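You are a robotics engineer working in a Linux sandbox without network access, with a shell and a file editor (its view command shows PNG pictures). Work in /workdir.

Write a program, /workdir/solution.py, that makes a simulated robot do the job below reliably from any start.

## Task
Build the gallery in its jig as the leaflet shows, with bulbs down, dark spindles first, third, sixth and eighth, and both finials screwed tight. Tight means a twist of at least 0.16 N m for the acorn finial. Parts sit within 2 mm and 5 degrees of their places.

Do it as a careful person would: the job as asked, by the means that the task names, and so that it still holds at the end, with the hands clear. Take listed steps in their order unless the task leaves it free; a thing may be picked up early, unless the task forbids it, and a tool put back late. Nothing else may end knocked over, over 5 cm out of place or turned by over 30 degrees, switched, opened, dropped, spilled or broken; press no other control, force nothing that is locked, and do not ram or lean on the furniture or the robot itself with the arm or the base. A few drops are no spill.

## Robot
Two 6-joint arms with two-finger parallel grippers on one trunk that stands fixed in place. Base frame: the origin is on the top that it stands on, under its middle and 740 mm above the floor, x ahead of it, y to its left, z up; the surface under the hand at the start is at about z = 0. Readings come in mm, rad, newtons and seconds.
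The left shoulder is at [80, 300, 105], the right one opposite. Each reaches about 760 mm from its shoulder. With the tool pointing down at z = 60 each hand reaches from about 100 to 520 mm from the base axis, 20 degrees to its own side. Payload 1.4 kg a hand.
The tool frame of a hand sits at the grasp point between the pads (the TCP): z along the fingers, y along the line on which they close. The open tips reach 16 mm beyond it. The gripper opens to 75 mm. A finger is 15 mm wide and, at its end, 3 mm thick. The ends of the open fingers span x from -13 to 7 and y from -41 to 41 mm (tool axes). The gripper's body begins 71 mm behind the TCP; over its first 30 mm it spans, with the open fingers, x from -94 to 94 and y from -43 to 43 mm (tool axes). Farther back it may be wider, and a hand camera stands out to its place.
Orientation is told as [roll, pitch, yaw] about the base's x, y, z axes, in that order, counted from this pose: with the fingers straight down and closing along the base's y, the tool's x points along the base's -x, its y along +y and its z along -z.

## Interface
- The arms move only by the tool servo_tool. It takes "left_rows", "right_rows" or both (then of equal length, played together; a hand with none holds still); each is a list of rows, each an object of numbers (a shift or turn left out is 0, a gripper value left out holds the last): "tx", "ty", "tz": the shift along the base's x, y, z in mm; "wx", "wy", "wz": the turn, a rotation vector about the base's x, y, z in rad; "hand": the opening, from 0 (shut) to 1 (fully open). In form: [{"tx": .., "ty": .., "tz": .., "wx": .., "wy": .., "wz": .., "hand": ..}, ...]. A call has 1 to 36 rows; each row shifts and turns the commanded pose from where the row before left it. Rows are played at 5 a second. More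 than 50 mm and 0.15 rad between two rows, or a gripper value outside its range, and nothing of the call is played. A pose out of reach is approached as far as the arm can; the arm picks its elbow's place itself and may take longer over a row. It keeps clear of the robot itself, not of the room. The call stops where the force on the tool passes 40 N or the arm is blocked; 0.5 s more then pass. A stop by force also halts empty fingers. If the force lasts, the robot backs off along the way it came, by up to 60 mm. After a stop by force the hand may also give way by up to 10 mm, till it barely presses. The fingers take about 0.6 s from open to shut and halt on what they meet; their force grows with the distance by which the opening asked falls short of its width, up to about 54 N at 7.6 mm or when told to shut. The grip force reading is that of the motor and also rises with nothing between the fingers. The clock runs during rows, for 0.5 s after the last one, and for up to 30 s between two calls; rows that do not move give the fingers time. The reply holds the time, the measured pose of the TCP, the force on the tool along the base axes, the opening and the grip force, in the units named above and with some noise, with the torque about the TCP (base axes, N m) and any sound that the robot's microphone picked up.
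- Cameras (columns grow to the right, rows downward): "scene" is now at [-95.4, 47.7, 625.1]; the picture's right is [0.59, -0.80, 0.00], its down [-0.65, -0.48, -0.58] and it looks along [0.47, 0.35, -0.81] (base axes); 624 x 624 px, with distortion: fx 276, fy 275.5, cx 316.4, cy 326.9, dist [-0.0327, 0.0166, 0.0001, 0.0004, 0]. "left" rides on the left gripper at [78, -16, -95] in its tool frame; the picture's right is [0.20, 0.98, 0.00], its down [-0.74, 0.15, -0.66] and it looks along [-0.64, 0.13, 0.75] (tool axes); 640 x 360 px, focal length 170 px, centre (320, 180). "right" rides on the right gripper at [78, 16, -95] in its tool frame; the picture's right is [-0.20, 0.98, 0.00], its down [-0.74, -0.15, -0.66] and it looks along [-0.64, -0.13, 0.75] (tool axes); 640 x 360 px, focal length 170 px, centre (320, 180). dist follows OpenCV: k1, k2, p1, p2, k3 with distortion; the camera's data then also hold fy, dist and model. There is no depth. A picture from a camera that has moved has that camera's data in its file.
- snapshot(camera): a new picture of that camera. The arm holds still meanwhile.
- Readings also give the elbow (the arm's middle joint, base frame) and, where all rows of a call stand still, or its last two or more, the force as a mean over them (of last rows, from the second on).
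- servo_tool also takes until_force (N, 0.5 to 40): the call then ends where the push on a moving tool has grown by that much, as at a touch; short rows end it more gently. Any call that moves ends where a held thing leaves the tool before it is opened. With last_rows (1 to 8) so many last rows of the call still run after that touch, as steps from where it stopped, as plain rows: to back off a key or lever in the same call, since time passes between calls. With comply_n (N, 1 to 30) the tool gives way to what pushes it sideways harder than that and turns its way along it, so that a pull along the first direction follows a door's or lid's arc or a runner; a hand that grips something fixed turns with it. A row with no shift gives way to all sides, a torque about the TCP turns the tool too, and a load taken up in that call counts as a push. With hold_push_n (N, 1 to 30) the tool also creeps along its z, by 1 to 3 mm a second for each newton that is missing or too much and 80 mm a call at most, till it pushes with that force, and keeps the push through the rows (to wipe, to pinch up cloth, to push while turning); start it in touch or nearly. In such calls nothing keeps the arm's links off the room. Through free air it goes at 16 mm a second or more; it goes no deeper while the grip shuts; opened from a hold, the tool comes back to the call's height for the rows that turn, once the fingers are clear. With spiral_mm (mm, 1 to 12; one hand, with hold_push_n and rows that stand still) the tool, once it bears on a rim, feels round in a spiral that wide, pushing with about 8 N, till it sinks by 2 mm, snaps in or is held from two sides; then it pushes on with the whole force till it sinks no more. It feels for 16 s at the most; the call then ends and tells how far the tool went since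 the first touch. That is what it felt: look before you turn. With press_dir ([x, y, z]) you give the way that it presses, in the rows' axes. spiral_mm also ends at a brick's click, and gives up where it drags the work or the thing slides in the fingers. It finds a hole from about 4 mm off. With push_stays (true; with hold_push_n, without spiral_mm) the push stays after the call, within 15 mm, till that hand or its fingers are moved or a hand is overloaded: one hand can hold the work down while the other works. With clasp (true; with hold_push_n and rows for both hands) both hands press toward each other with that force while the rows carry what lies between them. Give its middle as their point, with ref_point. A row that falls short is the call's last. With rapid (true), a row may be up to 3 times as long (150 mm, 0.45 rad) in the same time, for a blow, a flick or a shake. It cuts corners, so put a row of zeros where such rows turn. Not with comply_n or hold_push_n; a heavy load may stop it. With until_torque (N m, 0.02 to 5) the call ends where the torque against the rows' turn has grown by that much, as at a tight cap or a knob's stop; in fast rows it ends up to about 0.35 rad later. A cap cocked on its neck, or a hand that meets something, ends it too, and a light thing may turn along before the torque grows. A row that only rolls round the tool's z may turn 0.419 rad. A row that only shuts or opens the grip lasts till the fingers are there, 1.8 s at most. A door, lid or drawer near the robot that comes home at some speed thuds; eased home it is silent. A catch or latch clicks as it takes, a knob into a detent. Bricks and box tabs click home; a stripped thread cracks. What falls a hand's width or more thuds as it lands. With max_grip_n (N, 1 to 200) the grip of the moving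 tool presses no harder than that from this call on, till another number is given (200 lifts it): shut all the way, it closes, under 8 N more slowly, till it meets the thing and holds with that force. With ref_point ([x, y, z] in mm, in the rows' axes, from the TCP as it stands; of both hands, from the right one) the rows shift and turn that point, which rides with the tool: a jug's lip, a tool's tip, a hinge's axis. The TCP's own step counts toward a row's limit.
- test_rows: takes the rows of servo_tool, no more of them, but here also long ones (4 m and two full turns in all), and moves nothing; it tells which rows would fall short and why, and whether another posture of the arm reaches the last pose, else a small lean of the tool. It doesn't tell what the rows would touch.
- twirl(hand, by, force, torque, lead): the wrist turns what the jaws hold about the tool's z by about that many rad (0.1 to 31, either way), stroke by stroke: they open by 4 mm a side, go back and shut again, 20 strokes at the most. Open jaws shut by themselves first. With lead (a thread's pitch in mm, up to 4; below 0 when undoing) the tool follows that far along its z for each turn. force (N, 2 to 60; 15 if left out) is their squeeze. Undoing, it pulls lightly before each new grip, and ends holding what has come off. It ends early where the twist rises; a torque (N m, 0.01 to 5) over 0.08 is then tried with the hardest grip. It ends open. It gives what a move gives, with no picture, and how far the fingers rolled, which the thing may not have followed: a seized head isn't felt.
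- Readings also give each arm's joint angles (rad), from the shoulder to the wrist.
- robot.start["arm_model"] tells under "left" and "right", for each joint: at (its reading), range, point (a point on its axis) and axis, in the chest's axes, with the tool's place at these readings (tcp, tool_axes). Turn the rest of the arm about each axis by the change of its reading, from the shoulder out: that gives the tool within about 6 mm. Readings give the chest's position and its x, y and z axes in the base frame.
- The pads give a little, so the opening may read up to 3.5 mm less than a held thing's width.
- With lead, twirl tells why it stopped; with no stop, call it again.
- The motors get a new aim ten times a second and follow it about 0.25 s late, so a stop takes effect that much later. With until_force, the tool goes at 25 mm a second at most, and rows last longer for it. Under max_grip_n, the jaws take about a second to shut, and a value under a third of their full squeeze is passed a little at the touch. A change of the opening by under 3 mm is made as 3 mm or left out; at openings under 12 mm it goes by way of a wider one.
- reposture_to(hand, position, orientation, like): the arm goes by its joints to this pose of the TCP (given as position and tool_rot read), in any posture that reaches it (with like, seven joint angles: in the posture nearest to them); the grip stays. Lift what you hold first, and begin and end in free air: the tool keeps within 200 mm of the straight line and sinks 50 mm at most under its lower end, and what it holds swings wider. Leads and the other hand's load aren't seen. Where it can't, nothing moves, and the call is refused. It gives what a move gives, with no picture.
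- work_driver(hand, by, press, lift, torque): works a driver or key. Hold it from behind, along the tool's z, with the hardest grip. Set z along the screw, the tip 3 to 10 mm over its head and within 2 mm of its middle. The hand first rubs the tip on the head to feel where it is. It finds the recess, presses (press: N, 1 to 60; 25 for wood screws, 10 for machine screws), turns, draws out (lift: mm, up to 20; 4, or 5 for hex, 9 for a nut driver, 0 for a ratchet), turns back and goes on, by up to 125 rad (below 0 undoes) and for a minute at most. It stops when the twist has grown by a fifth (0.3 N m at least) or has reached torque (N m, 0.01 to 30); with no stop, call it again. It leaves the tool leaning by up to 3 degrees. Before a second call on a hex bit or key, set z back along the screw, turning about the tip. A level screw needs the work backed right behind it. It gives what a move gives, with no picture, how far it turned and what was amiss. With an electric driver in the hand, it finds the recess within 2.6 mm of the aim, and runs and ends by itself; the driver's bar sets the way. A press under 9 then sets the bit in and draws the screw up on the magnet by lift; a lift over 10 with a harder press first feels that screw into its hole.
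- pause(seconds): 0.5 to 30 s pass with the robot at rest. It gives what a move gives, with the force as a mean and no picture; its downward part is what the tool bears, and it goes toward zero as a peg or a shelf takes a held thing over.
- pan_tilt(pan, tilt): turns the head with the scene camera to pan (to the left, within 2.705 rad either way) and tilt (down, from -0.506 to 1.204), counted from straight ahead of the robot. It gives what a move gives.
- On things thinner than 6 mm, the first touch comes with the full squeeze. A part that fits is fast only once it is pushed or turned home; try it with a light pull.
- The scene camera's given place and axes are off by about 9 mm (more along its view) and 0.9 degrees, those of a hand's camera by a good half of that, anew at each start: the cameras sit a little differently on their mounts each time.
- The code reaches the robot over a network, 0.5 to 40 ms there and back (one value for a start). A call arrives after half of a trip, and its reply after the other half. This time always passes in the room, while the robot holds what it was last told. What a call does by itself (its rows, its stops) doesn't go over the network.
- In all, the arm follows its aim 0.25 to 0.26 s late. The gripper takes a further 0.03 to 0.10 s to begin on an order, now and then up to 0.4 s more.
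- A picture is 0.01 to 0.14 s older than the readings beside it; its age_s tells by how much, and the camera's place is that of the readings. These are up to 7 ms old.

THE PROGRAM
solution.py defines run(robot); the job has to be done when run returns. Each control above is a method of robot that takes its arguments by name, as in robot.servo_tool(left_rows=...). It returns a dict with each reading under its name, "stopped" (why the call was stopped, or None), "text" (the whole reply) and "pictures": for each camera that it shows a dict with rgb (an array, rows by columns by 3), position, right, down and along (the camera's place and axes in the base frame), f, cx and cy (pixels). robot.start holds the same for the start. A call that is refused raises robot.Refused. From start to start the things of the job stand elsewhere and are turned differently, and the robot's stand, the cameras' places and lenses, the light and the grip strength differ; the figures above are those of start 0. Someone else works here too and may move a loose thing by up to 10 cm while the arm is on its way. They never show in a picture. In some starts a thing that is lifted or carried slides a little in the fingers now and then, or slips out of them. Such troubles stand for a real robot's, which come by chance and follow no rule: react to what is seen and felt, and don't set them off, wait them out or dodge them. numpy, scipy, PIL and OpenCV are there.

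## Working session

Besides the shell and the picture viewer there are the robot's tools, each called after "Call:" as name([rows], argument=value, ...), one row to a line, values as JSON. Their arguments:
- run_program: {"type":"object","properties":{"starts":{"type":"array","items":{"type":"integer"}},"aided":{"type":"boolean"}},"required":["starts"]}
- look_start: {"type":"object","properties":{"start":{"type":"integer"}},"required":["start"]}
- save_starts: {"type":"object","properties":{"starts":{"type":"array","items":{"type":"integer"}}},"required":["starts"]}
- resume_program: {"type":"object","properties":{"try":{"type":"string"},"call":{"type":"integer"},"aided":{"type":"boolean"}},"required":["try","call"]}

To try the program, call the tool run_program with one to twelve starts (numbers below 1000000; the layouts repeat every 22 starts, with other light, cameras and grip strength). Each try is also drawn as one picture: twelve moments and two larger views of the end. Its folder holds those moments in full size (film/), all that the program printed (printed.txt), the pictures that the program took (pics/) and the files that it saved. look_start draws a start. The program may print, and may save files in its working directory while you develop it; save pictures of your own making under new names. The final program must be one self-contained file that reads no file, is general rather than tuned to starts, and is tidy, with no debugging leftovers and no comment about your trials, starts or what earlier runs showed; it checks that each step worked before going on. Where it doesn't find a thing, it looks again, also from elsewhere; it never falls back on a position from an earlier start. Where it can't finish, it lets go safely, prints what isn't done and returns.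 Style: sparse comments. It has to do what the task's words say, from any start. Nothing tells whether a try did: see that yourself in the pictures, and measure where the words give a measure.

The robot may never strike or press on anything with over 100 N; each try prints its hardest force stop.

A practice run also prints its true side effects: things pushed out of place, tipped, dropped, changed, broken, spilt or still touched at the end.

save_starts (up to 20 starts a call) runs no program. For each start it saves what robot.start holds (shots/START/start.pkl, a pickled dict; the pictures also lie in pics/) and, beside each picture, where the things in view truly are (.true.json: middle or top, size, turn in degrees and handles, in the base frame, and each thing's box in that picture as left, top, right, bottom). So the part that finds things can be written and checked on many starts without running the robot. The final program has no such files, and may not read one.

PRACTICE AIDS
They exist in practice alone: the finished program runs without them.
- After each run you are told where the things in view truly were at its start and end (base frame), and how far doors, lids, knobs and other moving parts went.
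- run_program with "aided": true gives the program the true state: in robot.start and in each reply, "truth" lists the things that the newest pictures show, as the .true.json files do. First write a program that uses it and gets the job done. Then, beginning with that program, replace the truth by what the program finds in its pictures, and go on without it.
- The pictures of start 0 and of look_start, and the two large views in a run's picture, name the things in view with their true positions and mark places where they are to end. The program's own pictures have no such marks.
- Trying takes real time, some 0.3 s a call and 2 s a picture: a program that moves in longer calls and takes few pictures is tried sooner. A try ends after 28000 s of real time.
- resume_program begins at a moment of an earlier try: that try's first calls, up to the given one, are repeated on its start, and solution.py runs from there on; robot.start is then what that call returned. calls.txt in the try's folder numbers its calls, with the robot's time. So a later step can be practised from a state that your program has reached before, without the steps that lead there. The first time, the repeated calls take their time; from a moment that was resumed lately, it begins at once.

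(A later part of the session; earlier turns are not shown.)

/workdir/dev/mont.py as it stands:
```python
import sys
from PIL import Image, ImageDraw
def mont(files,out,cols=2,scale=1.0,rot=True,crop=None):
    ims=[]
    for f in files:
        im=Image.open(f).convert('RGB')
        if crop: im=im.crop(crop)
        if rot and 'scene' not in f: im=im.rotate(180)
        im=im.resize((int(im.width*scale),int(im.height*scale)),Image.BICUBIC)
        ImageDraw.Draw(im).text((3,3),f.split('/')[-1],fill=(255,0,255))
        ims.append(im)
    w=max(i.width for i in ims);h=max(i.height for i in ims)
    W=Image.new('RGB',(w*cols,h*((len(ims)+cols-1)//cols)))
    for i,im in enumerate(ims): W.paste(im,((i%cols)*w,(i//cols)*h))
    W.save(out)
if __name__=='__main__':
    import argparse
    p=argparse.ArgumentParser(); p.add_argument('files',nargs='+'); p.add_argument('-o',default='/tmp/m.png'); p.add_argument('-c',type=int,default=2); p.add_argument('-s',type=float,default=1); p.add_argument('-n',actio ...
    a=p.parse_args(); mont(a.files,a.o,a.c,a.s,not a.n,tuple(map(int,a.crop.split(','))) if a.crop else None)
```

```bash
cd /workdir && cat src/d_world.py src/e_arm.py
```

```text
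# ---------------------------------------------------------------- what is known of arms and things

SEEN = 0.6


def doubt(xy, z, tilt, yaw):
    return np.diag(np.array([xy, xy, z, tilt, tilt, yaw]) ** 2)


class Thing:
    """A part. T is its pose in the base frame, or in the tool frame of the arm that holds it."""
    cargo = ()  # while it is sought: what sits on it, and where
    blanks = ()  # where it was looked for in vain

    def __init__(self, kind):
        self.kind, self.shape, self.T = kind, SHAPES[kind], None
        self.arm = self.index = self.on = self.last_seen = None
        self.match = self.share = self.sunk = 0

    def correct(self, d):
        if self.T is not None:
            self.T = nudged(self.T, d)

    @property
    def place(self):
        return self.T if self.arm is None else self.arm.tool @ self.T

    @property
    def middle(self):
        return carry(self.place, self.shape.middle)

    @property
    def pile(self):
        """This thing and those under it."""
        return [self] + ([] if self.on is None else self.on.pile)

    @property
    def base(self):
        return self.pile[-1]

    def lose(self):
        self.last_seen, self.T, self.arm, self.on, self.sunk = self.middle, None, None, None, 0


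class Body:
    """How an arm truly stands for its readings: base, zeros, sag, play, slack, camera mount and drift."""
    BASE, ZERO, SAG, PLAY, SLACK, MOUNT, DRIFT = (slice(k, k + 6) for k in range(0, 42, 6))
    SLACK_SIZE = 0.002

    def __init__(self, side):
        self.side, self.mount, self.q, self.sense = side, pose(), np.zeros(6), np.zeros(6)
        self.index, self.errors = None, np.zeros(42)
        self.errors[self.SAG] = [0, 0.0007, 0.0014, 0.003, 0.015, 0.01]

    def prior(self):
        free = float(self.side < 0)
        return np.diag(np.r_[8 * free + 0.01, 8 * free + 0.01, 4, 0.012, 0.02, 1e-5, 0.03 * free + 1e-5, [0.025] * 5,
                             1e-5, 0.0005, 0.0008, 0.003, 0.012, 0.015, 0.002, [0.0007] * 5, [self.SLACK_SIZE] * 6,
                             3.5, 3.5, 3.5, 0.007, 0.007, 0.007, [0] * 6] ** 2)

    def correct(self, d):
        self.errors = self.errors + d

    def stand(self):
        """The true pose of the frame in which the arm is read."""
        origin = base_of(self.side)
        return nudged(pose(origin), self.errors[self.BASE] + self.errors[self.DRIFT]) @ pose(-origin)

    def offsets(self, load):
        e = self.errors
        return e[self.ZERO] + e[self.SAG] * load + e[self.PLAY] * self.sense + e[self.SLACK]

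    def true(self, q):
        """The tool's true pose at these readings, and its twist by the errors."""
        load = gravity(*chain(q + self.errors[self.ZERO], self.side))
        T, points, axes = chain(q + self.offsets(load), self.side)
        J = np.vstack([np.cross(axes, T[:3, 3] - points).T, axes.T])
        by_base = lever(T[:3, 3] - base_of(self.side))
        return self.stand() @ T, np.hstack([by_base, J, J * load, J * self.sense, J, np.zeros((6, 6)), by_base])

    @property
    def tool(self):
        return self.true(self.q)[0]

    def camera(self):
        T, J = self.true(self.q)
        C = T @ nudged(self.mount, self.errors[self.MOUNT])
        J = lever(C[:3, 3] - T[:3, 3]) @ J
        J[:, self.MOUNT] = both(T[:3, :3])
        return C, J

    def aim(self, T):
        """The readings at which the tool truly stands at T."""
        q = joints(inv(self.stand()) @ T, self.side)
        return q - self.offsets(gravity(*chain(q, self.side)))


class World:
    """A Kalman filter over the arms' errors and the things' poses, fed with the edges in the hands' pictures."""

    def __init__(self):
        self.cov, self.owners = np.zeros((0, 0)), []
        self.rng = np.random.default_rng(0)

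    @property
    def things(self):
        """The things whose place is known."""
        return [owner for owner in self.owners if isinstance(owner, Thing) and owner.T is not None]

    def enlist(self, owner, cov=np.zeros((6, 6))):
        n = len(self.cov)
        owner.index = slice(n, n + len(cov))
        self.cov = np.pad(self.cov, (0, len(cov)))
        self.cov[owner.index, owner.index] = cov
        self.owners.append(owner)
        return owner

    def remember(self):
        return self.cov.copy(), [dict(vars(owner)) for owner in self.owners]

    def recall(self, memory):
        self.cov = memory[0].copy()
        for owner, state in zip(self.owners, memory[1]):
            vars(owner).update(state)

    def put(self, thing, T, cov, arm=None, on=None):
        """Gives a thing a new pose, uncertain by cov and by as much as the thing that it sits on."""
        thing.T, thing.arm, thing.on, i = T, arm, on, thing.index
        J = np.zeros((6, len(self.cov)))
        if on is not None:
            J[:, on.index] = lever(T[:3, 3] - on.T[:3, 3])
        rows = J @ self.cov
        self.cov[i], self.cov[:, i] = rows, rows.T
        self.cov[i, i] = rows @ J.T + cov

    def loosen(self, thing, cov):
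        """Allows for a thing having moved, with all that sits on it."""
        J = np.zeros((len(self.cov), 6))
        for other in self.things:
            if thing in other.pile:
                J[other.index] = lever(other.T[:3, 3] - thing.T[:3, 3])
        self.cov += J @ cov @ J.T

    def fade(self, arm, keep):
        """An arm's slack is drawn anew as it moves, and so is the drift that a wrist bent far aside may have."""
        passing, bent = np.r_[Body.SLACK, Body.DRIFT], max(abs(arm.q[4] - np.pi / 2) - 0.65, 0)
        keep, size = np.repeat([keep, 1 - (1 - keep) ** 2], 6), np.repeat([Body.SLACK_SIZE, 9 * bent, 0], [6, 3, 3])
        arm.errors, i = arm.errors.copy(), arm.index.start + passing
        arm.errors[passing] *= keep
        self.cov[i] *= keep[:, None]
        self.cov[:, i] *= keep
        self.cov[i, i] += (1 - keep ** 2) * size ** 2

    def correct(self, d):
        for owner in self.owners:
            owner.correct(d[owner.index])

    def sighting(self, view, thing):
        """A thing's edges (for None the fingers'), their flow, and its twist before the camera by the errors."""
        arm = view.arm
        view.T, by_camera = arm.camera()
        tool, by_tool = arm.true(arm.q)
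        J = np.zeros((6, len(self.cov)))
        if thing is None:
            T, edges = tool, Edges.of_fingers(view, tool, arm.width)
            J[:, arm.index] = by_tool
        else:
            T = thing.place
            others = [(t.shape, t.place) for t in self.things if t is not thing]
            edges = Edges.of(view, thing.shape, T, others + [(t.shape, T @ local) for t, local in thing.cargo])
            J[:, thing.index] = np.eye(6) if thing.arm is None else both(tool[:3, :3])
            if thing.arm is not None:
                J[:, arm.index] = lever(T[:3, 3] - tool[:3, 3]) @ by_tool
        J[:, arm.index] -= lever(T[:3, 3] - view.eye) @ by_camera
        return edges, view.flow(edges.points, T[:3, 3]), J

    def solve(self, cov, facts, done):
        """The correction still due after the one done, and the new covariance."""
        info = sum(J.T @ H @ J for J, H, g in facts)
        cov = np.linalg.solve(np.eye(len(cov)) + cov @ info, cov)
        cov = (cov + cov.T) / 2
        return cov @ (sum(J.T @ g for J, H, g in facts) + info @ done) - done, cov

    def polish(self, view, targets, cov, done, reaches):
        """Iterated update from the nearest edges. Returns the correction, the covariance and each target's match."""
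        after, matches = cov, {}
        for most in reaches:
            seen = []
            for target in targets:
                edges, flow, J = self.sighting(view, target)
                if len(edges) >= 10:
                    rows = (edges.normal[..., None] * flow).sum(1)
                    reach = np.clip(1.3 + 2 * np.sqrt(dot(rows @ (J @ after @ J.T), rows)), 1.5, most)
                    seen.append((target, edges, J, rows, *view.seek(edges, reach), reach))
            if not seen:
                break
            step = np.zeros(len(cov))
            for k in range(4):
                facts = [(J, *evidence(edges, rows, offset, strength, offset - rows @ (J @ step), reach * (0.5 + 0.5 ** k)))
                         for _, edges, J, rows, offset, strength, reach in seen]
                step, after = self.solve(cov, facts, done)
            self.correct(step)
            done = done + step
            matches = {target: agreement(edges, strength, offset - rows @ (J @ step))
                       for target, edges, J, rows, offset, strength, _ in seen}
        return done, after, matches

    def absorb(self, view, targets):
        """Takes in what a picture shows of the targets. Returns for each one in view its match and the share in view."""
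        arm = view.arm
        blur = np.sqrt(np.diag(self.cov)[arm.index][Body.MOUNT][:3].max())
        view.T = arm.camera()[0]
        view.cover([carry(arm.tool, hull) for hull in arm.hulls()], 2 + int(blur * 1.5))
        sizes = {t: len(self.sighting(view, t)[0]) for t in targets}
        done, cov, matches, good = np.zeros(len(self.cov)), self.cov, {}, []
        for target in sorted((t for t in targets if sizes[t] >= 10), key=lambda t: (t is not None, -sizes[t])):
            edges, flow, J = self.sighting(view, target)
            if len(edges) < 10:
                continue
            C, start = J @ cov @ J.T, np.zeros(len(cov))
            if ((flow @ C) * flow).sum((1, 2)).mean() > 1.5 ** 2:
                start = cov @ J.T @ np.linalg.solve(C + 1e-12 * np.eye(6), view.hunt(edges, flow, C, self.rng))
                self.correct(start)
            step, after, match = self.polish(view, [target], cov, start, (3, 2))
            matches[target] = match.get(target, 0)
            if matches[target] > (0.72 if start.any() else SEEN):
                good.append(target)
                done, cov = done + step, after
            else:
                self.correct(-step)
        done, self.cov, final = self.polish(view, good, self.cov, done, (1.6, 1.6))
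        matches.update(final)
        view.T = arm.camera()[0]
        return {t: (match, sizes[t] / t.shape.count) for t, match in matches.items() if t is not None}

    def review(self, view, targets):
        """Absorbs an earlier picture."""
        arm = view.arm
        now = arm.q, arm.sense, arm.width
        arm.q, arm.sense, arm.width = view.state
        self.fade(arm, 0)
        seen = self.absorb(view, targets)
        arm.q, arm.sense, arm.width = now
        self.fade(arm, 0)
        return seen


# ---------------------------------------------------------------- moving an arm

ALLOWANCE = np.array([4, 4, 4, 0.02, 0.02, 0.025])
GRAIN = np.repeat([10, 10000], 3)  # the robot's steps to a mm and to a rad


class Trouble(Exception):
    """A step did not work."""


def glide(start, goal, step):
    """Poses on the straight way from start to goal."""
    twist = gap(start, goal)
    count = int(max(norm(twist[:3]) / step, norm(twist[3:]) / min(0.146, step / 150))) + 1
    return [nudged(start, twist * (k + 1) / count) for k in range(count)]


class Arm(Body):
    """One arm. Poses given to it are true ones; it sends the readings that lead there."""

    def __init__(self, robot, world, name):
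        super().__init__(1 if name == 'left' else -1)
        self.robot, self.world, self.name, self.held, self.hold = robot, world, name, None, None
        world.enlist(self, self.prior())
        self.read(robot.start)
        self.mount = inv(self.reading) @ View(robot.start['pictures'][name]).T
        self.sent, self.allowance, self.ready = self.reading, np.zeros(6), False

    def read(self, reply):
        roll, pitch, yaw = reply[self.name + '_tool_rot']
        self.reading = pose(reply[self.name + '_position'], turn(Z * yaw) @ turn(Y * pitch) @ turn(X * roll) @ DOWN)
        self.q, self.width = joints(self.reading, self.side), reply[self.name + '_grip_width']
        self.force = np.array(reply.get(self.name + '_mean force', reply[self.name + '_ft_force']))
        self.torque, self.reply = np.array(reply[self.name + '_wrist_torque']), reply

    def hulls(self):
        return [on_finger(part, sign, self.width) for part in (FINGER_TIP, FINGER_ROOT) for sign in (-1, 1)] + [PALM]

    def play(self, poses, width=None, **options):
        """Plays poses of the readings' frame as rows. Returns whether all of them were played."""
        poses = [T for start, goal in zip([self.sent, *poses], poses) for T in glide(start, goal, 48)]
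        for first in range(0, len(poses), 36):
            rows, moved, last, sense = [], 0.0, self.sent, self.sense
            for T in poses[first:first + 36]:
                q = joints(T, self.side)
                if leeway(q) < -0.08:
                    raise Trouble('a pose is out of reach')
                if leeway(q) < 0.01:
                    q = np.clip(q, LOW + 0.01, HIGH - 0.01)
                    T = chain(q, self.side)[0]
                twist = np.round(gap(last, T) * GRAIN) / GRAIN
                rows.append(dict(zip(('tx', 'ty', 'tz', 'wx', 'wy', 'wz'), twist.tolist())))
                if width is not None:
                    rows[-1]['hand'] = float(min(width / FULL_OPEN, 1))
                step = q - joints(last, self.side)
                last, sense, moved = nudged(last, twist), np.clip(sense + step / 0.004, -1, 1), moved + np.abs(step).max()
            try:
                reply = self.robot.servo_tool(**{self.name + '_rows': rows}, **options)
            except self.robot.Refused as refusal:
                raise Trouble(f'a move was refused ({refusal})')
            self.read(reply)
            self.sent, self.sense = last, sense
            self.world.fade(self, 0.99 * np.exp(-moved / 0.5))
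            stopped = reply['stopped'] or 'out of reach' in reply['text']
            if stopped:
                self.sent = self.reading
            if self.held is not None and self.width < 4:
                thing, self.held = self.held, None
                thing.lose()
                raise Trouble(f'the {thing.kind} has slipped out of the fingers')
            if stopped:
                return False
        return True

    def go(self, T, step=15, **options):
        return self.play(glide(self.sent, chain(self.aim(T), self.side)[0], step), **options)

    def follow(self, postures, pace=1.0, **options):
        """Moves through these postures, easing in and out."""
        ends = [joints(self.sent, self.side), *postures]
        path = np.vstack([np.linspace(a, b, 12, endpoint=False) for a, b in zip(ends, postures)] + [ends[-1]])
        probe = [chain(q, self.side)[0] for q in path]
        steps = np.array([gap(a, b) for a, b in zip(probe, probe[1:])])
        rows = np.r_[0, np.cumsum(np.maximum(norm(steps[:, :3]) / 44, norm(steps[:, 3:]) / 0.135) / pace + 1e-9)]
        k = np.arange(int(rows[-1]) + 3)
        done = np.cumsum(np.minimum(np.minimum(k + 1, len(k) - k) / 3, 1))
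        return self.play([chain([np.interp(s, rows, angles) for angles in path.T], self.side)[0]
                          for s in done * rows[-1] / done[-1]], **options)

    def eased(self, T, pivot):
        """T, leaning outward about the pivot as far as the wrist needs at that height."""
        for _ in range(5):
            T = about(pivot, np.cross(outward(T, self.side), Z) * max(0, self.aim(T)[3] - HIGH[3] + 0.035)) @ T
        return T

    def steer(self, T, **options):
        """Goes to T with the allowance for the joints' friction, and learns that anew."""
        ok = self.go(nudged(T, self.allowance), **options)
        miss = gap(self.tool, T)
        self.allowance = np.clip(self.allowance + 0.6 * miss, -ALLOWANCE, ALLOWANCE)
        return miss if ok else None

    def settle(self, T):
        for _ in range(3):
            miss = self.steer(T)
            if miss is None or norm(miss[:3]) < 0.9:
                break

    def grip(self, width):
        self.play([self.sent] * (3 if width else 5), width)

    def relax(self):
        """In free air: takes up an offset between the poses sent and those reached."""
        self.allowance = np.zeros(6)
        if (np.abs(gap(self.sent, self.reading)) > ALLOWANCE).any():
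            self.sent = self.reading

    def snapshot(self):
        return View(self.robot.snapshot(camera=self.name)['pictures'][self.name], self)

    def balls(self):
        """Centres and radii of balls that cover the whole arm."""
        T, points, axes = chain(self.q, self.side)
        centres, radii = arm_balls(points, axes, self.side)
        upper, hand = np.linspace(points[1], points[2], 5), carry(T, [(0, 0, -20), (-45, 0, -90), (45, 0, -90), (-44, 0, -150)])
        return np.vstack([centres, upper, hand]), np.r_[radii, [50] * 9]
```

```bash
cd /workdir && ls runs/048_start499/pics | grep png | sed -n '95,100p'; python dev/mont.py $(for k in 092 094 096 098 100 101 102 103 104 105 106 108; do ls runs/048_start499/pics/${k}_*.png; done) -c 3 -s 0.8 -o /tmp/m.png; python dev/mont.py $(for k in 110 112 113 114 115 116 117 118 119 120 122 124; do ls runs/048_start499/pics/${k}_*.png; done) -c 3 -s 0.8 -o /tmp/m2.png
```

```text
1202_left.png
1209_left.png
1210_left.png
1212_left.png
1214_left.png
1216_left.pngls: cannot access 'runs/048_start499/pics/092_*.png': No such file or directory
ls: cannot access 'runs/048_start499/pics/094_*.png': No such file or directory
ls: cannot access 'runs/048_start499/pics/098_*.png': No such file or directory
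ls: cannot access 'runs/048_start499/pics/101_*.png': No such file or directory
ls: cannot access 'runs/048_start499/pics/102_*.png': No such file or directory
ls: cannot access 'runs/048_start499/pics/103_*.png': No such file or directory
ls: cannot access 'runs/048_start499/pics/105_*.png': No such file or directory
ls: cannot access 'runs/048_start499/pics/106_*.png': No such file or directory
ls: cannot access 'runs/048_start499/pics/108_*.png': No such file or directory
ls: cannot access 'runs/048_start499/pics/110_*.png': No such file or directory
ls: cannot access 'runs/048_start499/pics/113_*.png': No such file or directory
ls: cannot access 'runs/048_start499/pics/115_*.png': No such file or directory
ls: cannot access 'runs/048_start499/pics/116_*.png': No such file or directory
ls: cannot access 'runs/048_start499/pics/117_*.png': No such file or directory
ls: cannot access 'runs/048_start499/pics/118_*.png': No such file or directory
ls: cannot access 'runs/048_start499/pics/119_*.png': No such file or directory
ls: cannot access 'runs/048_start499/pics/120_*.png': No such file or directory
ls: cannot access 'runs/048_start499/pics/122_*.png': No such file or directory
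```

View /tmp/m.png

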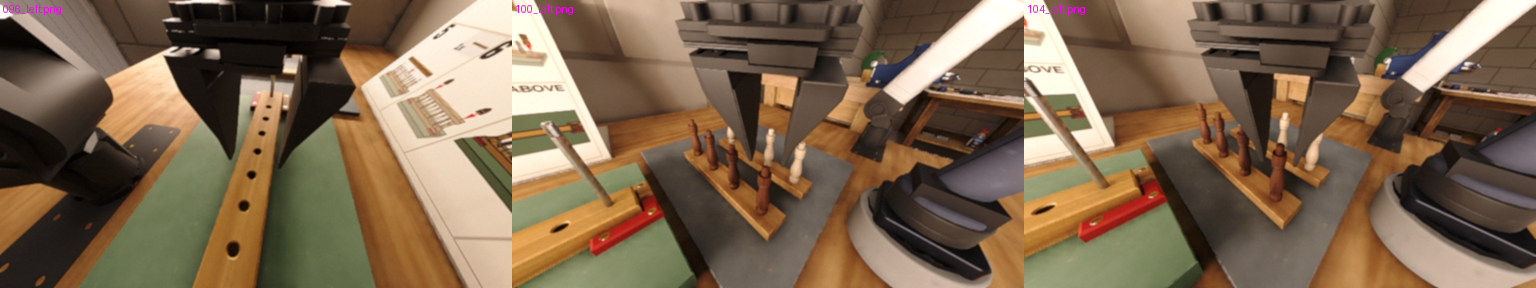

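View /tmp/m2.png

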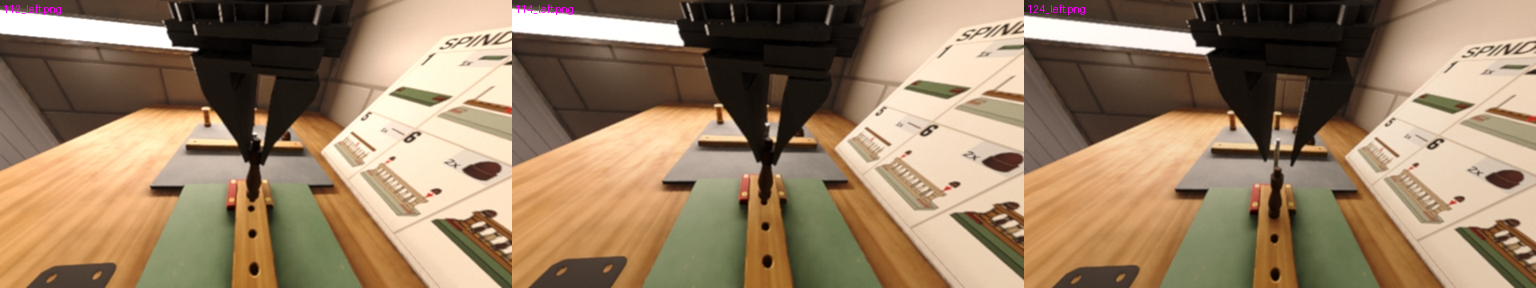

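```bash
cd /workdir && P=runs/048_start499/pics; python dev/mont.py $(for k in 449 453 455 462 468 476 486 496 513 522 532 541; do ls $P/${k}_*.png; done) -c 3 -s 0.8 -o /tmp/m.png; python dev/mont.py $(for k in 550 559 568 577 593 596 598 600 603 606 608 610; do ls $P/${k}_*.png; done) -c 3 -s 0.8 -o /tmp/m2.png
```

```text
ls: cannot access 'runs/048_start499/pics/453_*.png': No such file or directory
ls: cannot access 'runs/048_start499/pics/455_*.png': No such file or directory
ls: cannot access 'runs/048_start499/pics/462_*.png': No such file or directory
ls: cannot access 'runs/048_start499/pics/468_*.png': No such file or directory
ls: cannot access 'runs/048_start499/pics/476_*.png': No such file or directory
ls: cannot access 'runs/048_start499/pics/496_*.png': No such file or directory
ls: cannot access 'runs/048_start499/pics/513_*.png': No such file or directory
ls: cannot access 'runs/048_start499/pics/522_*.png': No such file or directory
ls: cannot access 'runs/048_start499/pics/532_*.png': No such file or directory
ls: cannot access 'runs/048_start499/pics/541_*.png': No such file or directory
ls: cannot access 'runs/048_start499/pics/550_*.png': No such file or directory
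ls: cannot access 'runs/048_start499/pics/559_*.png': No such file or directory
ls: cannot access 'runs/048_start499/pics/568_*.png': No such file or directory
ls: cannot access 'runs/048_start499/pics/577_*.png': No such file or directory
ls: cannot access 'runs/048_start499/pics/593_*.png': No such file or directory
ls: cannot access 'runs/048_start499/pics/596_*.png': No such file or directory
ls: cannot access 'runs/048_start499/pics/598_*.png': No such file or directory
ls: cannot access 'runs/048_start499/pics/600_*.png': No such file or directory
ls: cannot access 'runs/048_start499/pics/603_*.png': No such file or directory
ls: cannot access 'runs/048_start499/pics/606_*.png': No such file or directory
ls: cannot access 'runs/048_start499/pics/608_*.png': No such file or directory
ls: cannot access 'runs/048_start499/pics/610_*.png': No such file or directory
usage: mont.py [-h] [-o O] [-c C] [-s S] [-n] [--crop CROP] files [files ...]
mont.py: error: the following arguments are required: files
```

View /tmp/m.png

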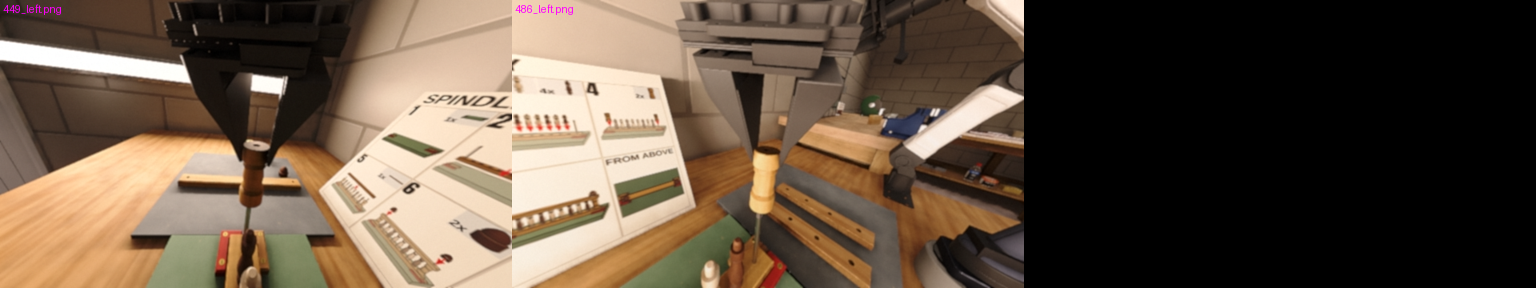

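View /tmp/m2.png

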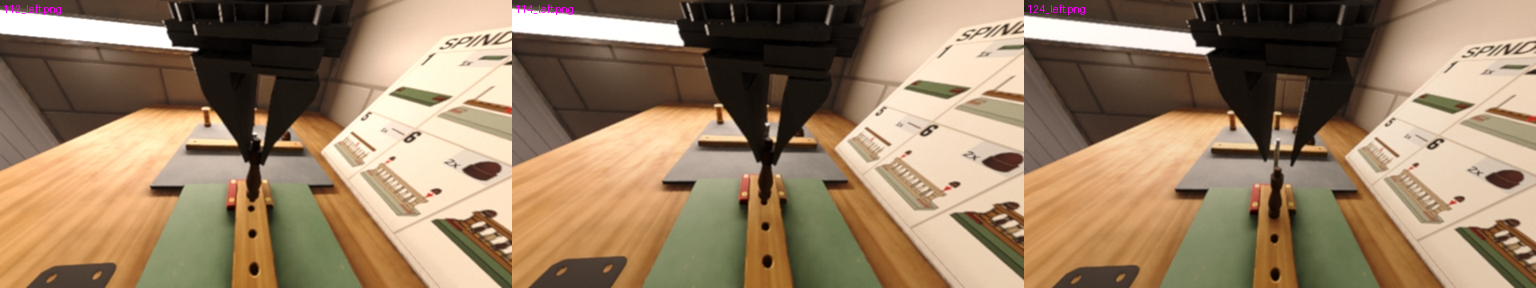

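```bash
cd /workdir && ls runs/048_start499/pics | grep png | sort -n | tr '\n' ' ' | sed 's/_left.png//g' | cut -c1-2500; echo; awk '$4=="snapshot"{printf "%s:%s ",$1,$2}' runs/048_start499/calls.txt | cut -c1-2500; tail -3 runs/048_start499/calls.txt
```

```text
000 000_right.png 000_scene.png 006 008 011 013 016 018 021 023 025 028 029_scene.png 032 034 036 039 041 044 047 049 051 054 056 058 061 063 065 067 071 073 081 083 090 096 100 104 112 114 124 129 131 141 143 153 157 159 168 170 184 188 191 201 203 212 217 219 226 228 239 243 245 252 255 266 270 273 281 283 296 301 303 310 312 326 330 332 340 342 350 356 362 371 380 390 397 406 415 425 431 440 449 460 463 465 467 470 472 482 486 488 495 501 509 520 530 547 557 567 576 585 595 604 613 629 632 635 637 640 643 645 647 649 651 653 655 657 659 661 663 666 668 670 672 674 676 678 680 682 684 686 688 690 692 694 696 698 701 704 708 712 716 719 721 723 726 730 739 743 745 760 764 766 776 781 785 787 794 796 806 809 811 813 816 818 820 822 824 826 828 830 832 835 839 841 850 856 859 861 863 865 867 869 871 874 877 887 889 897 907 910 912 914 916 918 922 925 929_right.png 931_right.png 933_right.png 935_right.png 937_right.png 941_right.png 944_right.png 954_right.png 958 960 970 976 979 981 983 985 987 989 991 994 997 1007 1009 1019 1023 1025 1027 1029 1032 1036 1039 1041 1043 1046 1048 1050 1052 1054 1056 1058 1062 1065 1074 1076 1091 1093 1107 1110 1112 1114 1116 1118 1120 1122 1125 1128 1131 1134 1137 1145 1148 1151 1153 1155 1157 1159 1162 1165 1168 1172 1175 1182 1184 1194 1199 1202 1209 1210 1212 1214 1216 1218 1221 1222 1224 1226 1228 1230 1238 1241 1251 1254 1256 1258 1260 1262 1264 1266 1268 1271 1274 1277 1281 1284 1287 1289 1291 1293 1295 1298 1300 1302 1305 1308 1322 1326 1328 1339 1342 1344 1346 1348 1350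 1352 1354 1356 1358 1361 1366_right.png 1369_right.png 1378_right.png 1379_right.png 1383_right.png 1385_right.png 1388_right.png 1390_right.png 1392_right.png 1394_right.png 1396_right.png 1398_right.png 1400_right.png 1403_right.png 1405_right.png 1411_right.png 1413_right.png 1419_right.png 1423_right.png 1425_right.png 1435_right.png 1438_right.png 1440_right.png 1442_right.png 1444_right.png 1446_right.png 1448_right.png 1450_right.png 1452_right.png 1454_right.png 1456_right.png 1460 1463 1472 1474 1478 

5:6.7 7:10.1 9:14.3 11:18.5 13:21.7 15:23.9 17:27.4 19:29.4 21:31.4 23:34.0 24:34.0 26:66.6 28:69.0 30:71.5 32:94.9 34:97.5 36:100.1 38:128.8 40:131.5 42:134.1 44:160.8 46:163.5 48:166.1 50:184.3 52:187.0 54:189.6 56:194.1 59:197.1 61:198.5 68:208.2 70:209.6 77:215.5 82:220.4 86:229.0 89:231.2 96:243.3 98:245.8 108:255.0 112:262.8 114:264.2 123:277.9 125:280.1 134:289.5 138:297.1 140:298.5 148:309.9 150:311.2 163:322.5 167:328.4 170:330.6 179:342.6 181:344.4 190:353.0 194:358.9 196:360.2 203:369.4 205:371.0 215:380.5 219:385.8 221:387.2 228:395.9 230:397.5 241:407.4 245:412.9 248:415.0 255:423.9 257:425.8 270:437.4 274:443.0 276:444.4 283:453.4 285:455.1 298:466.7 302:473.9 304:475.2 312:484.7 314:486.1 321:492.4 327:497.1 333:501.9 342:508.7 351:515.7 360:522.5 367:528.1 376:535.0 385:541.9 394:548.8 400:553.4 409:560.2 418:567.1 428:574.7 431:578.6 433:580.7 435:582.8 438:591.4 440:592.7 449:604.9 453:609.5 455:612.0 462:618.3 468:624.2 476:631.8 486:640.8 496:650.0 513:666.9 522:674.7 532:683.6 541:691.4 550:699.7 559:707.6 568:715.6 577:723.5 593:739.8 596:743.6 598:746.0 600:749.0 603:752.7 606:756.4 608:758.8 610:761.8 612:764.3 614:767.5 616:769.8 618:772.3 620:775.6 622:777.9 624:780.4 626:783.7 628:785.9 630:788.3 632:791.5 634:793.7 636:796.1 638:799.4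 640:801.4 642:803.8 644:807.0 646:809.0 648:811.3 650:814.5 652:816.6 654:818.9 656:822.0 658:824.0 660:826.7 662:830.8 665:835.5 669:839.8 673:843.9 677:847.9 680:856.9 682:859.0 684:861.1 687:872.4 690:874.7 699:886.0 703:891.8 705:895.6 720:914.0 724:918.3 726:919.8 735:927.1 740:932.3 744:936.6 746:937.9 753:949.0 755:951.2 765:960.9 768:964.8 770:966.8 772:969.9 774:972.9 776:975.2 778:977.4 780:980.1 782:981.5 784:983.8 786:985.1 788:993.2 790:995.5 793:999.1 797:1014.0 799:1015.4 807:1025.5 813:1031.3 816:1038.2 818:1040.6 820:1042.7 822:1045.3 824:1054.8 826:1057.1 828:1059.5 831:1071.8 834:1073.7 843:1087.2 845:1088.7 853:1095.1 863:1104.0 866:1108.2 868:1109.8 870:1112.1 872:1113.7 874:1120.8 878:1126.1 881:1130.3 884:1145.3 886:1148.8 888:1153.0 890:1156.1 892:1158.7 896:1171.7 899:1173.8 909:1187.3 913:1199.6 915:1200.8 924:1213.7 930:1219.1 933:1223.1 935:1224.8 937:1226.8 939:1228.5 941:1237.2 943:1239.6 945:1241.9 948:1251.5 951:1253.4 960:1267.5 962:1269.0 972:1278.1 976:1286.7 978:1288.2 980:1290.5 982:1292.0 985:1302.7 989:1307.6 992:1311.2 994:1330.8 996:1333.3 998:1335.7 1000:1362.1 1002:1364.4 1004:1366.8 1006:1391.6 1008:1393.8 1010:1395.9 1013:1408.4 1016:1410.7 1025:1420.4 1
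1423 2038.7 s servo_tool
1424 2040.7 s servo_tool
1425 2043.9 s servo_tool
```

```bash
cd /workdir && P=runs/048_start499/pics; python dev/mont.py $(for k in 330 332 340 342 350 356 362 371 380 390 397 406; do ls $P/${k}_*.png; done) -c 3 -s 0.8 -o /tmp/m.png; python dev/mont.py $(for k in 415 425 431 440 449 460 463 465 467 470 472 482; do ls $P/${k}_*.png; done) -c 3 -s 0.8 -o /tmp/m2.png;  python dev/mont.py $(for k in 486 488 495 501 509 520 530 547 557 567 576 585 595 604 613 629 632 635; do ls $P/${k}_*.png; done) -c 3 -s 0.8 -o /tmp/m3.png
```

```text
(no output)
```

View /tmp/m.png

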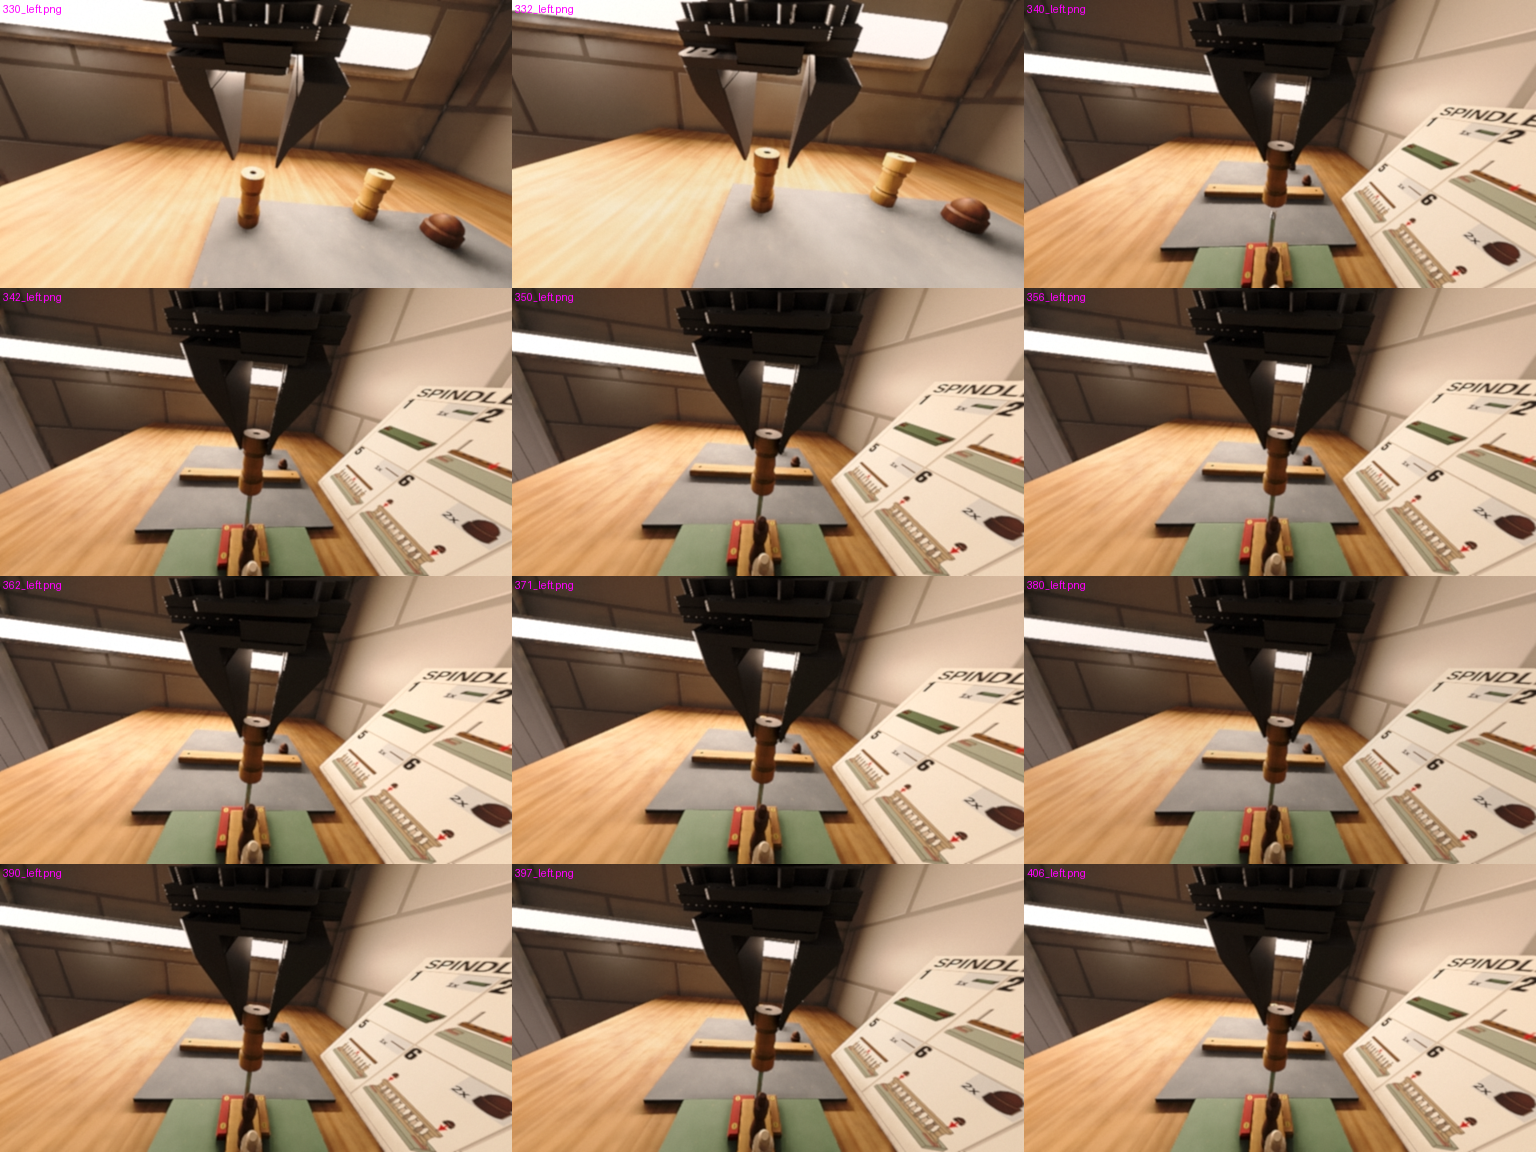

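View /tmp/m2.png

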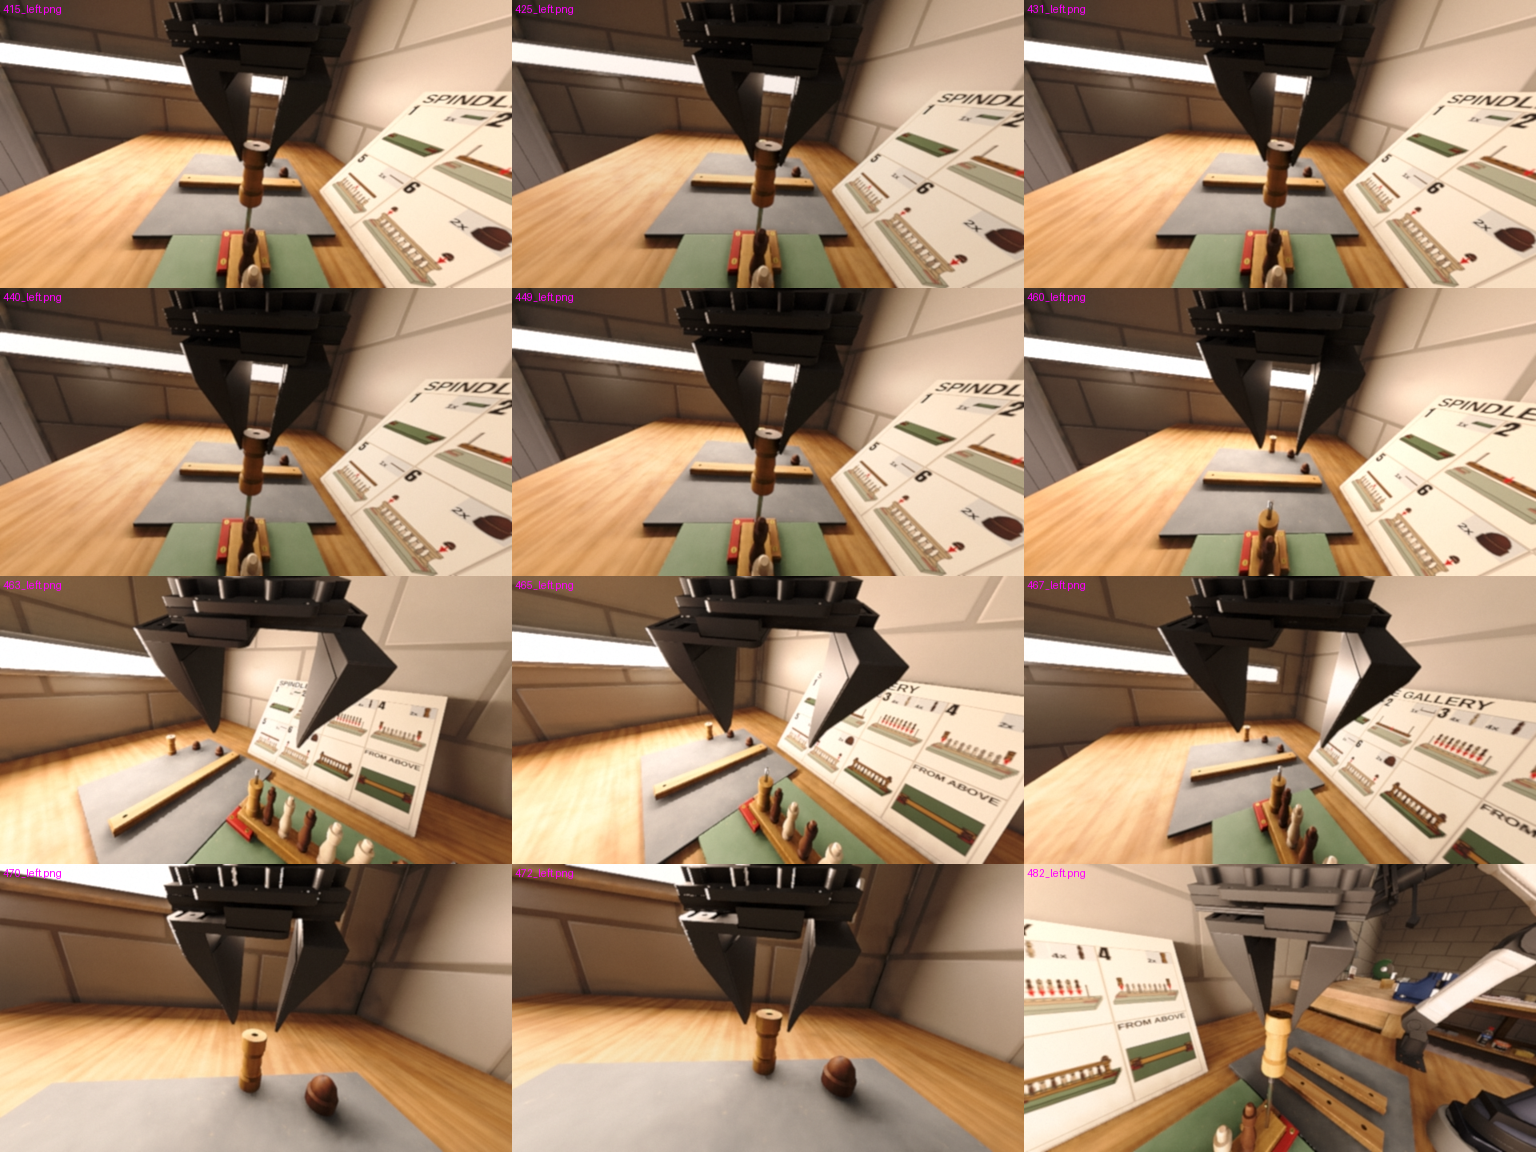

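View /tmp/m3.png

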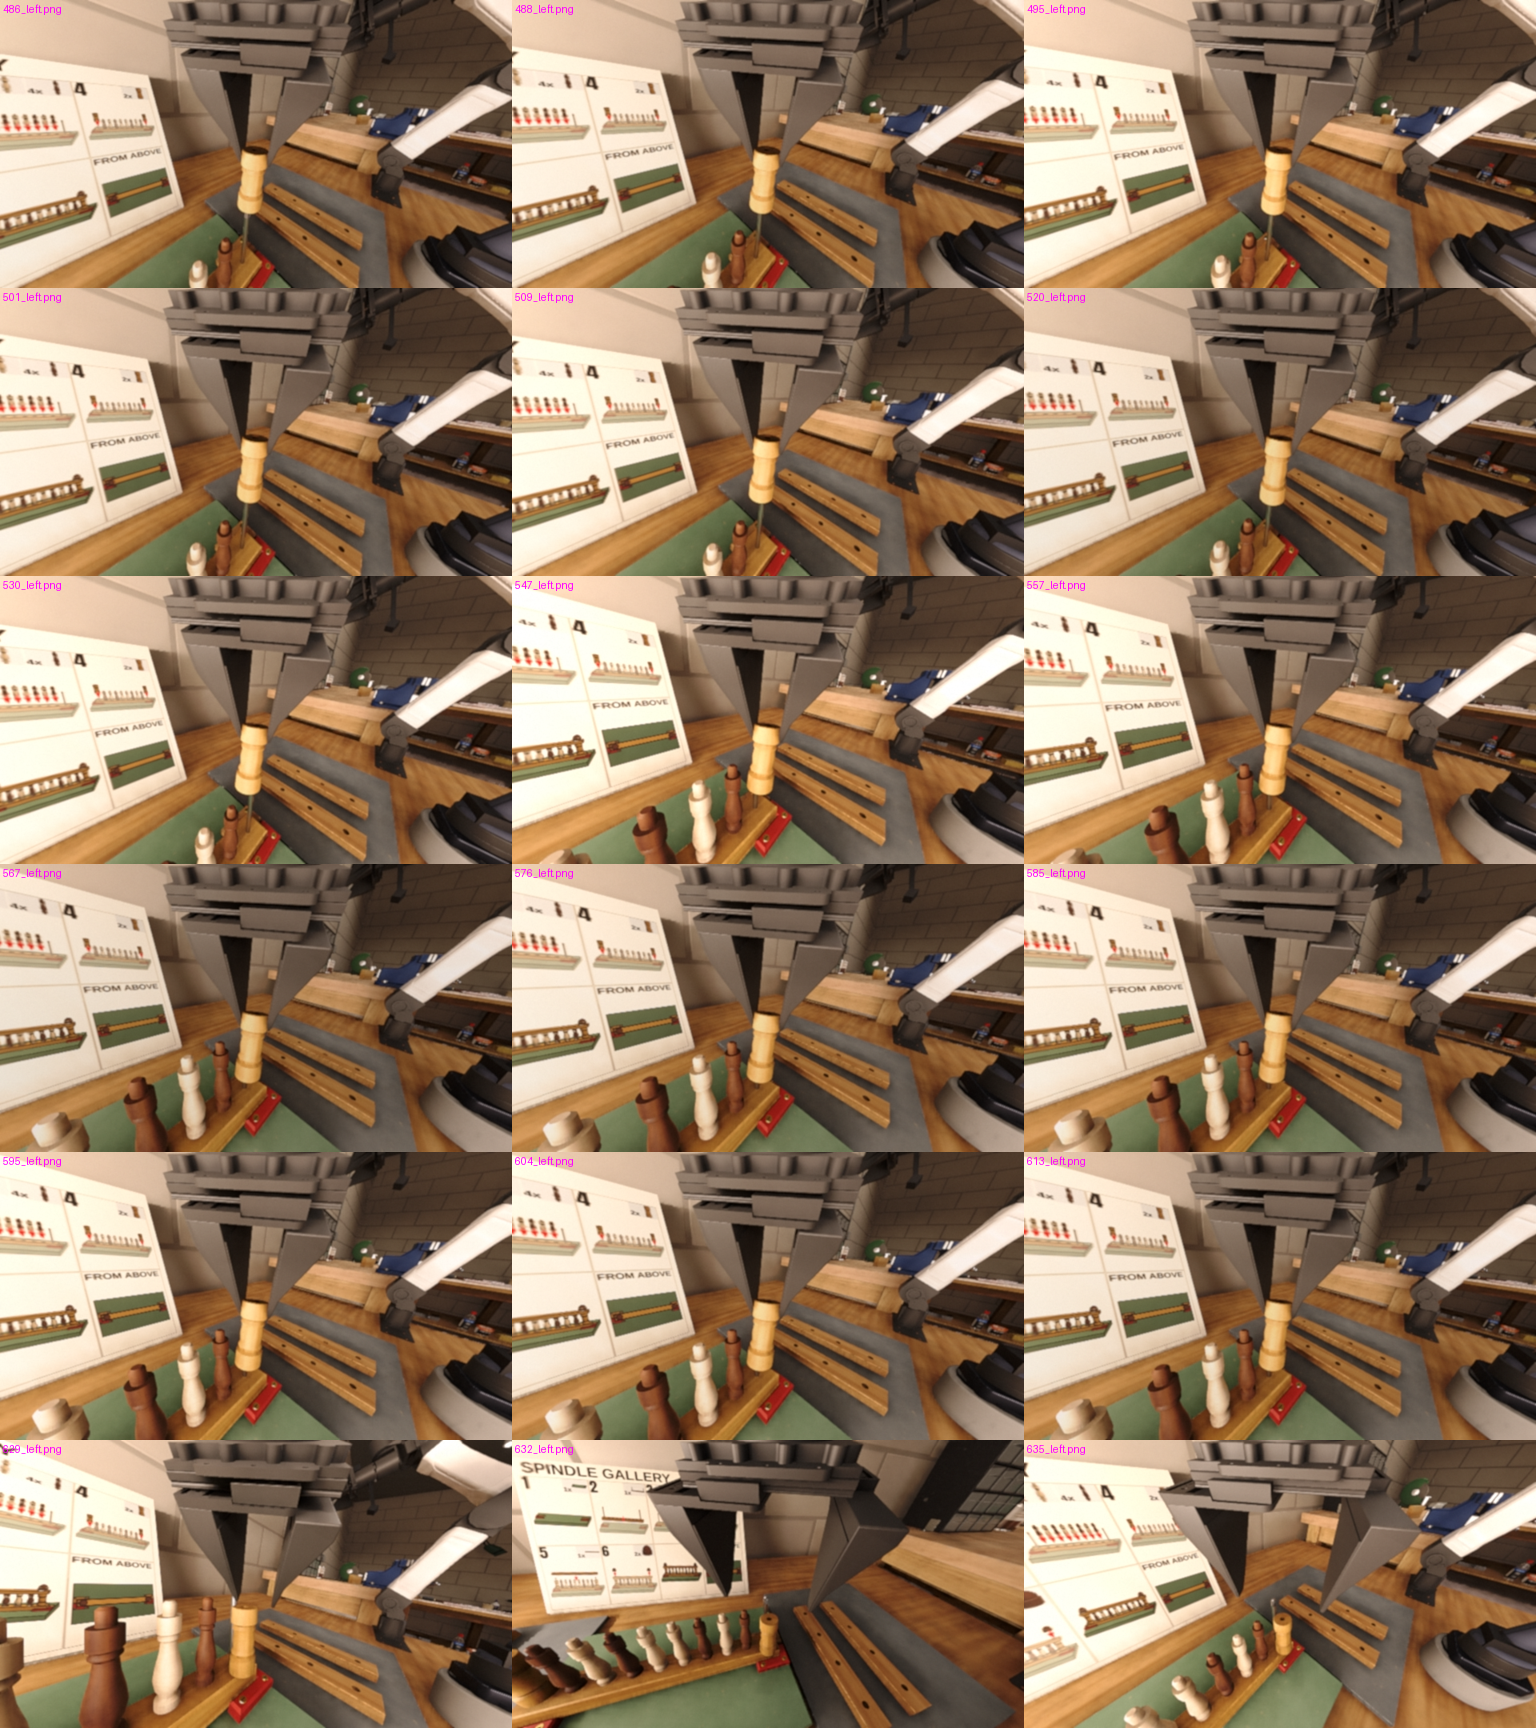

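```bash
cd /workdir && P=runs/048_start499/pics; python dev/mont.py $(for k in 482 486 488 495 501 509 520 530 547 557 567 613 629 632 635; do ls $P/${k}_*.png; done) -c 5 -s 2 --crop 250,0,410,200 -o /tmp/m.png
```

```text
(no output)
```

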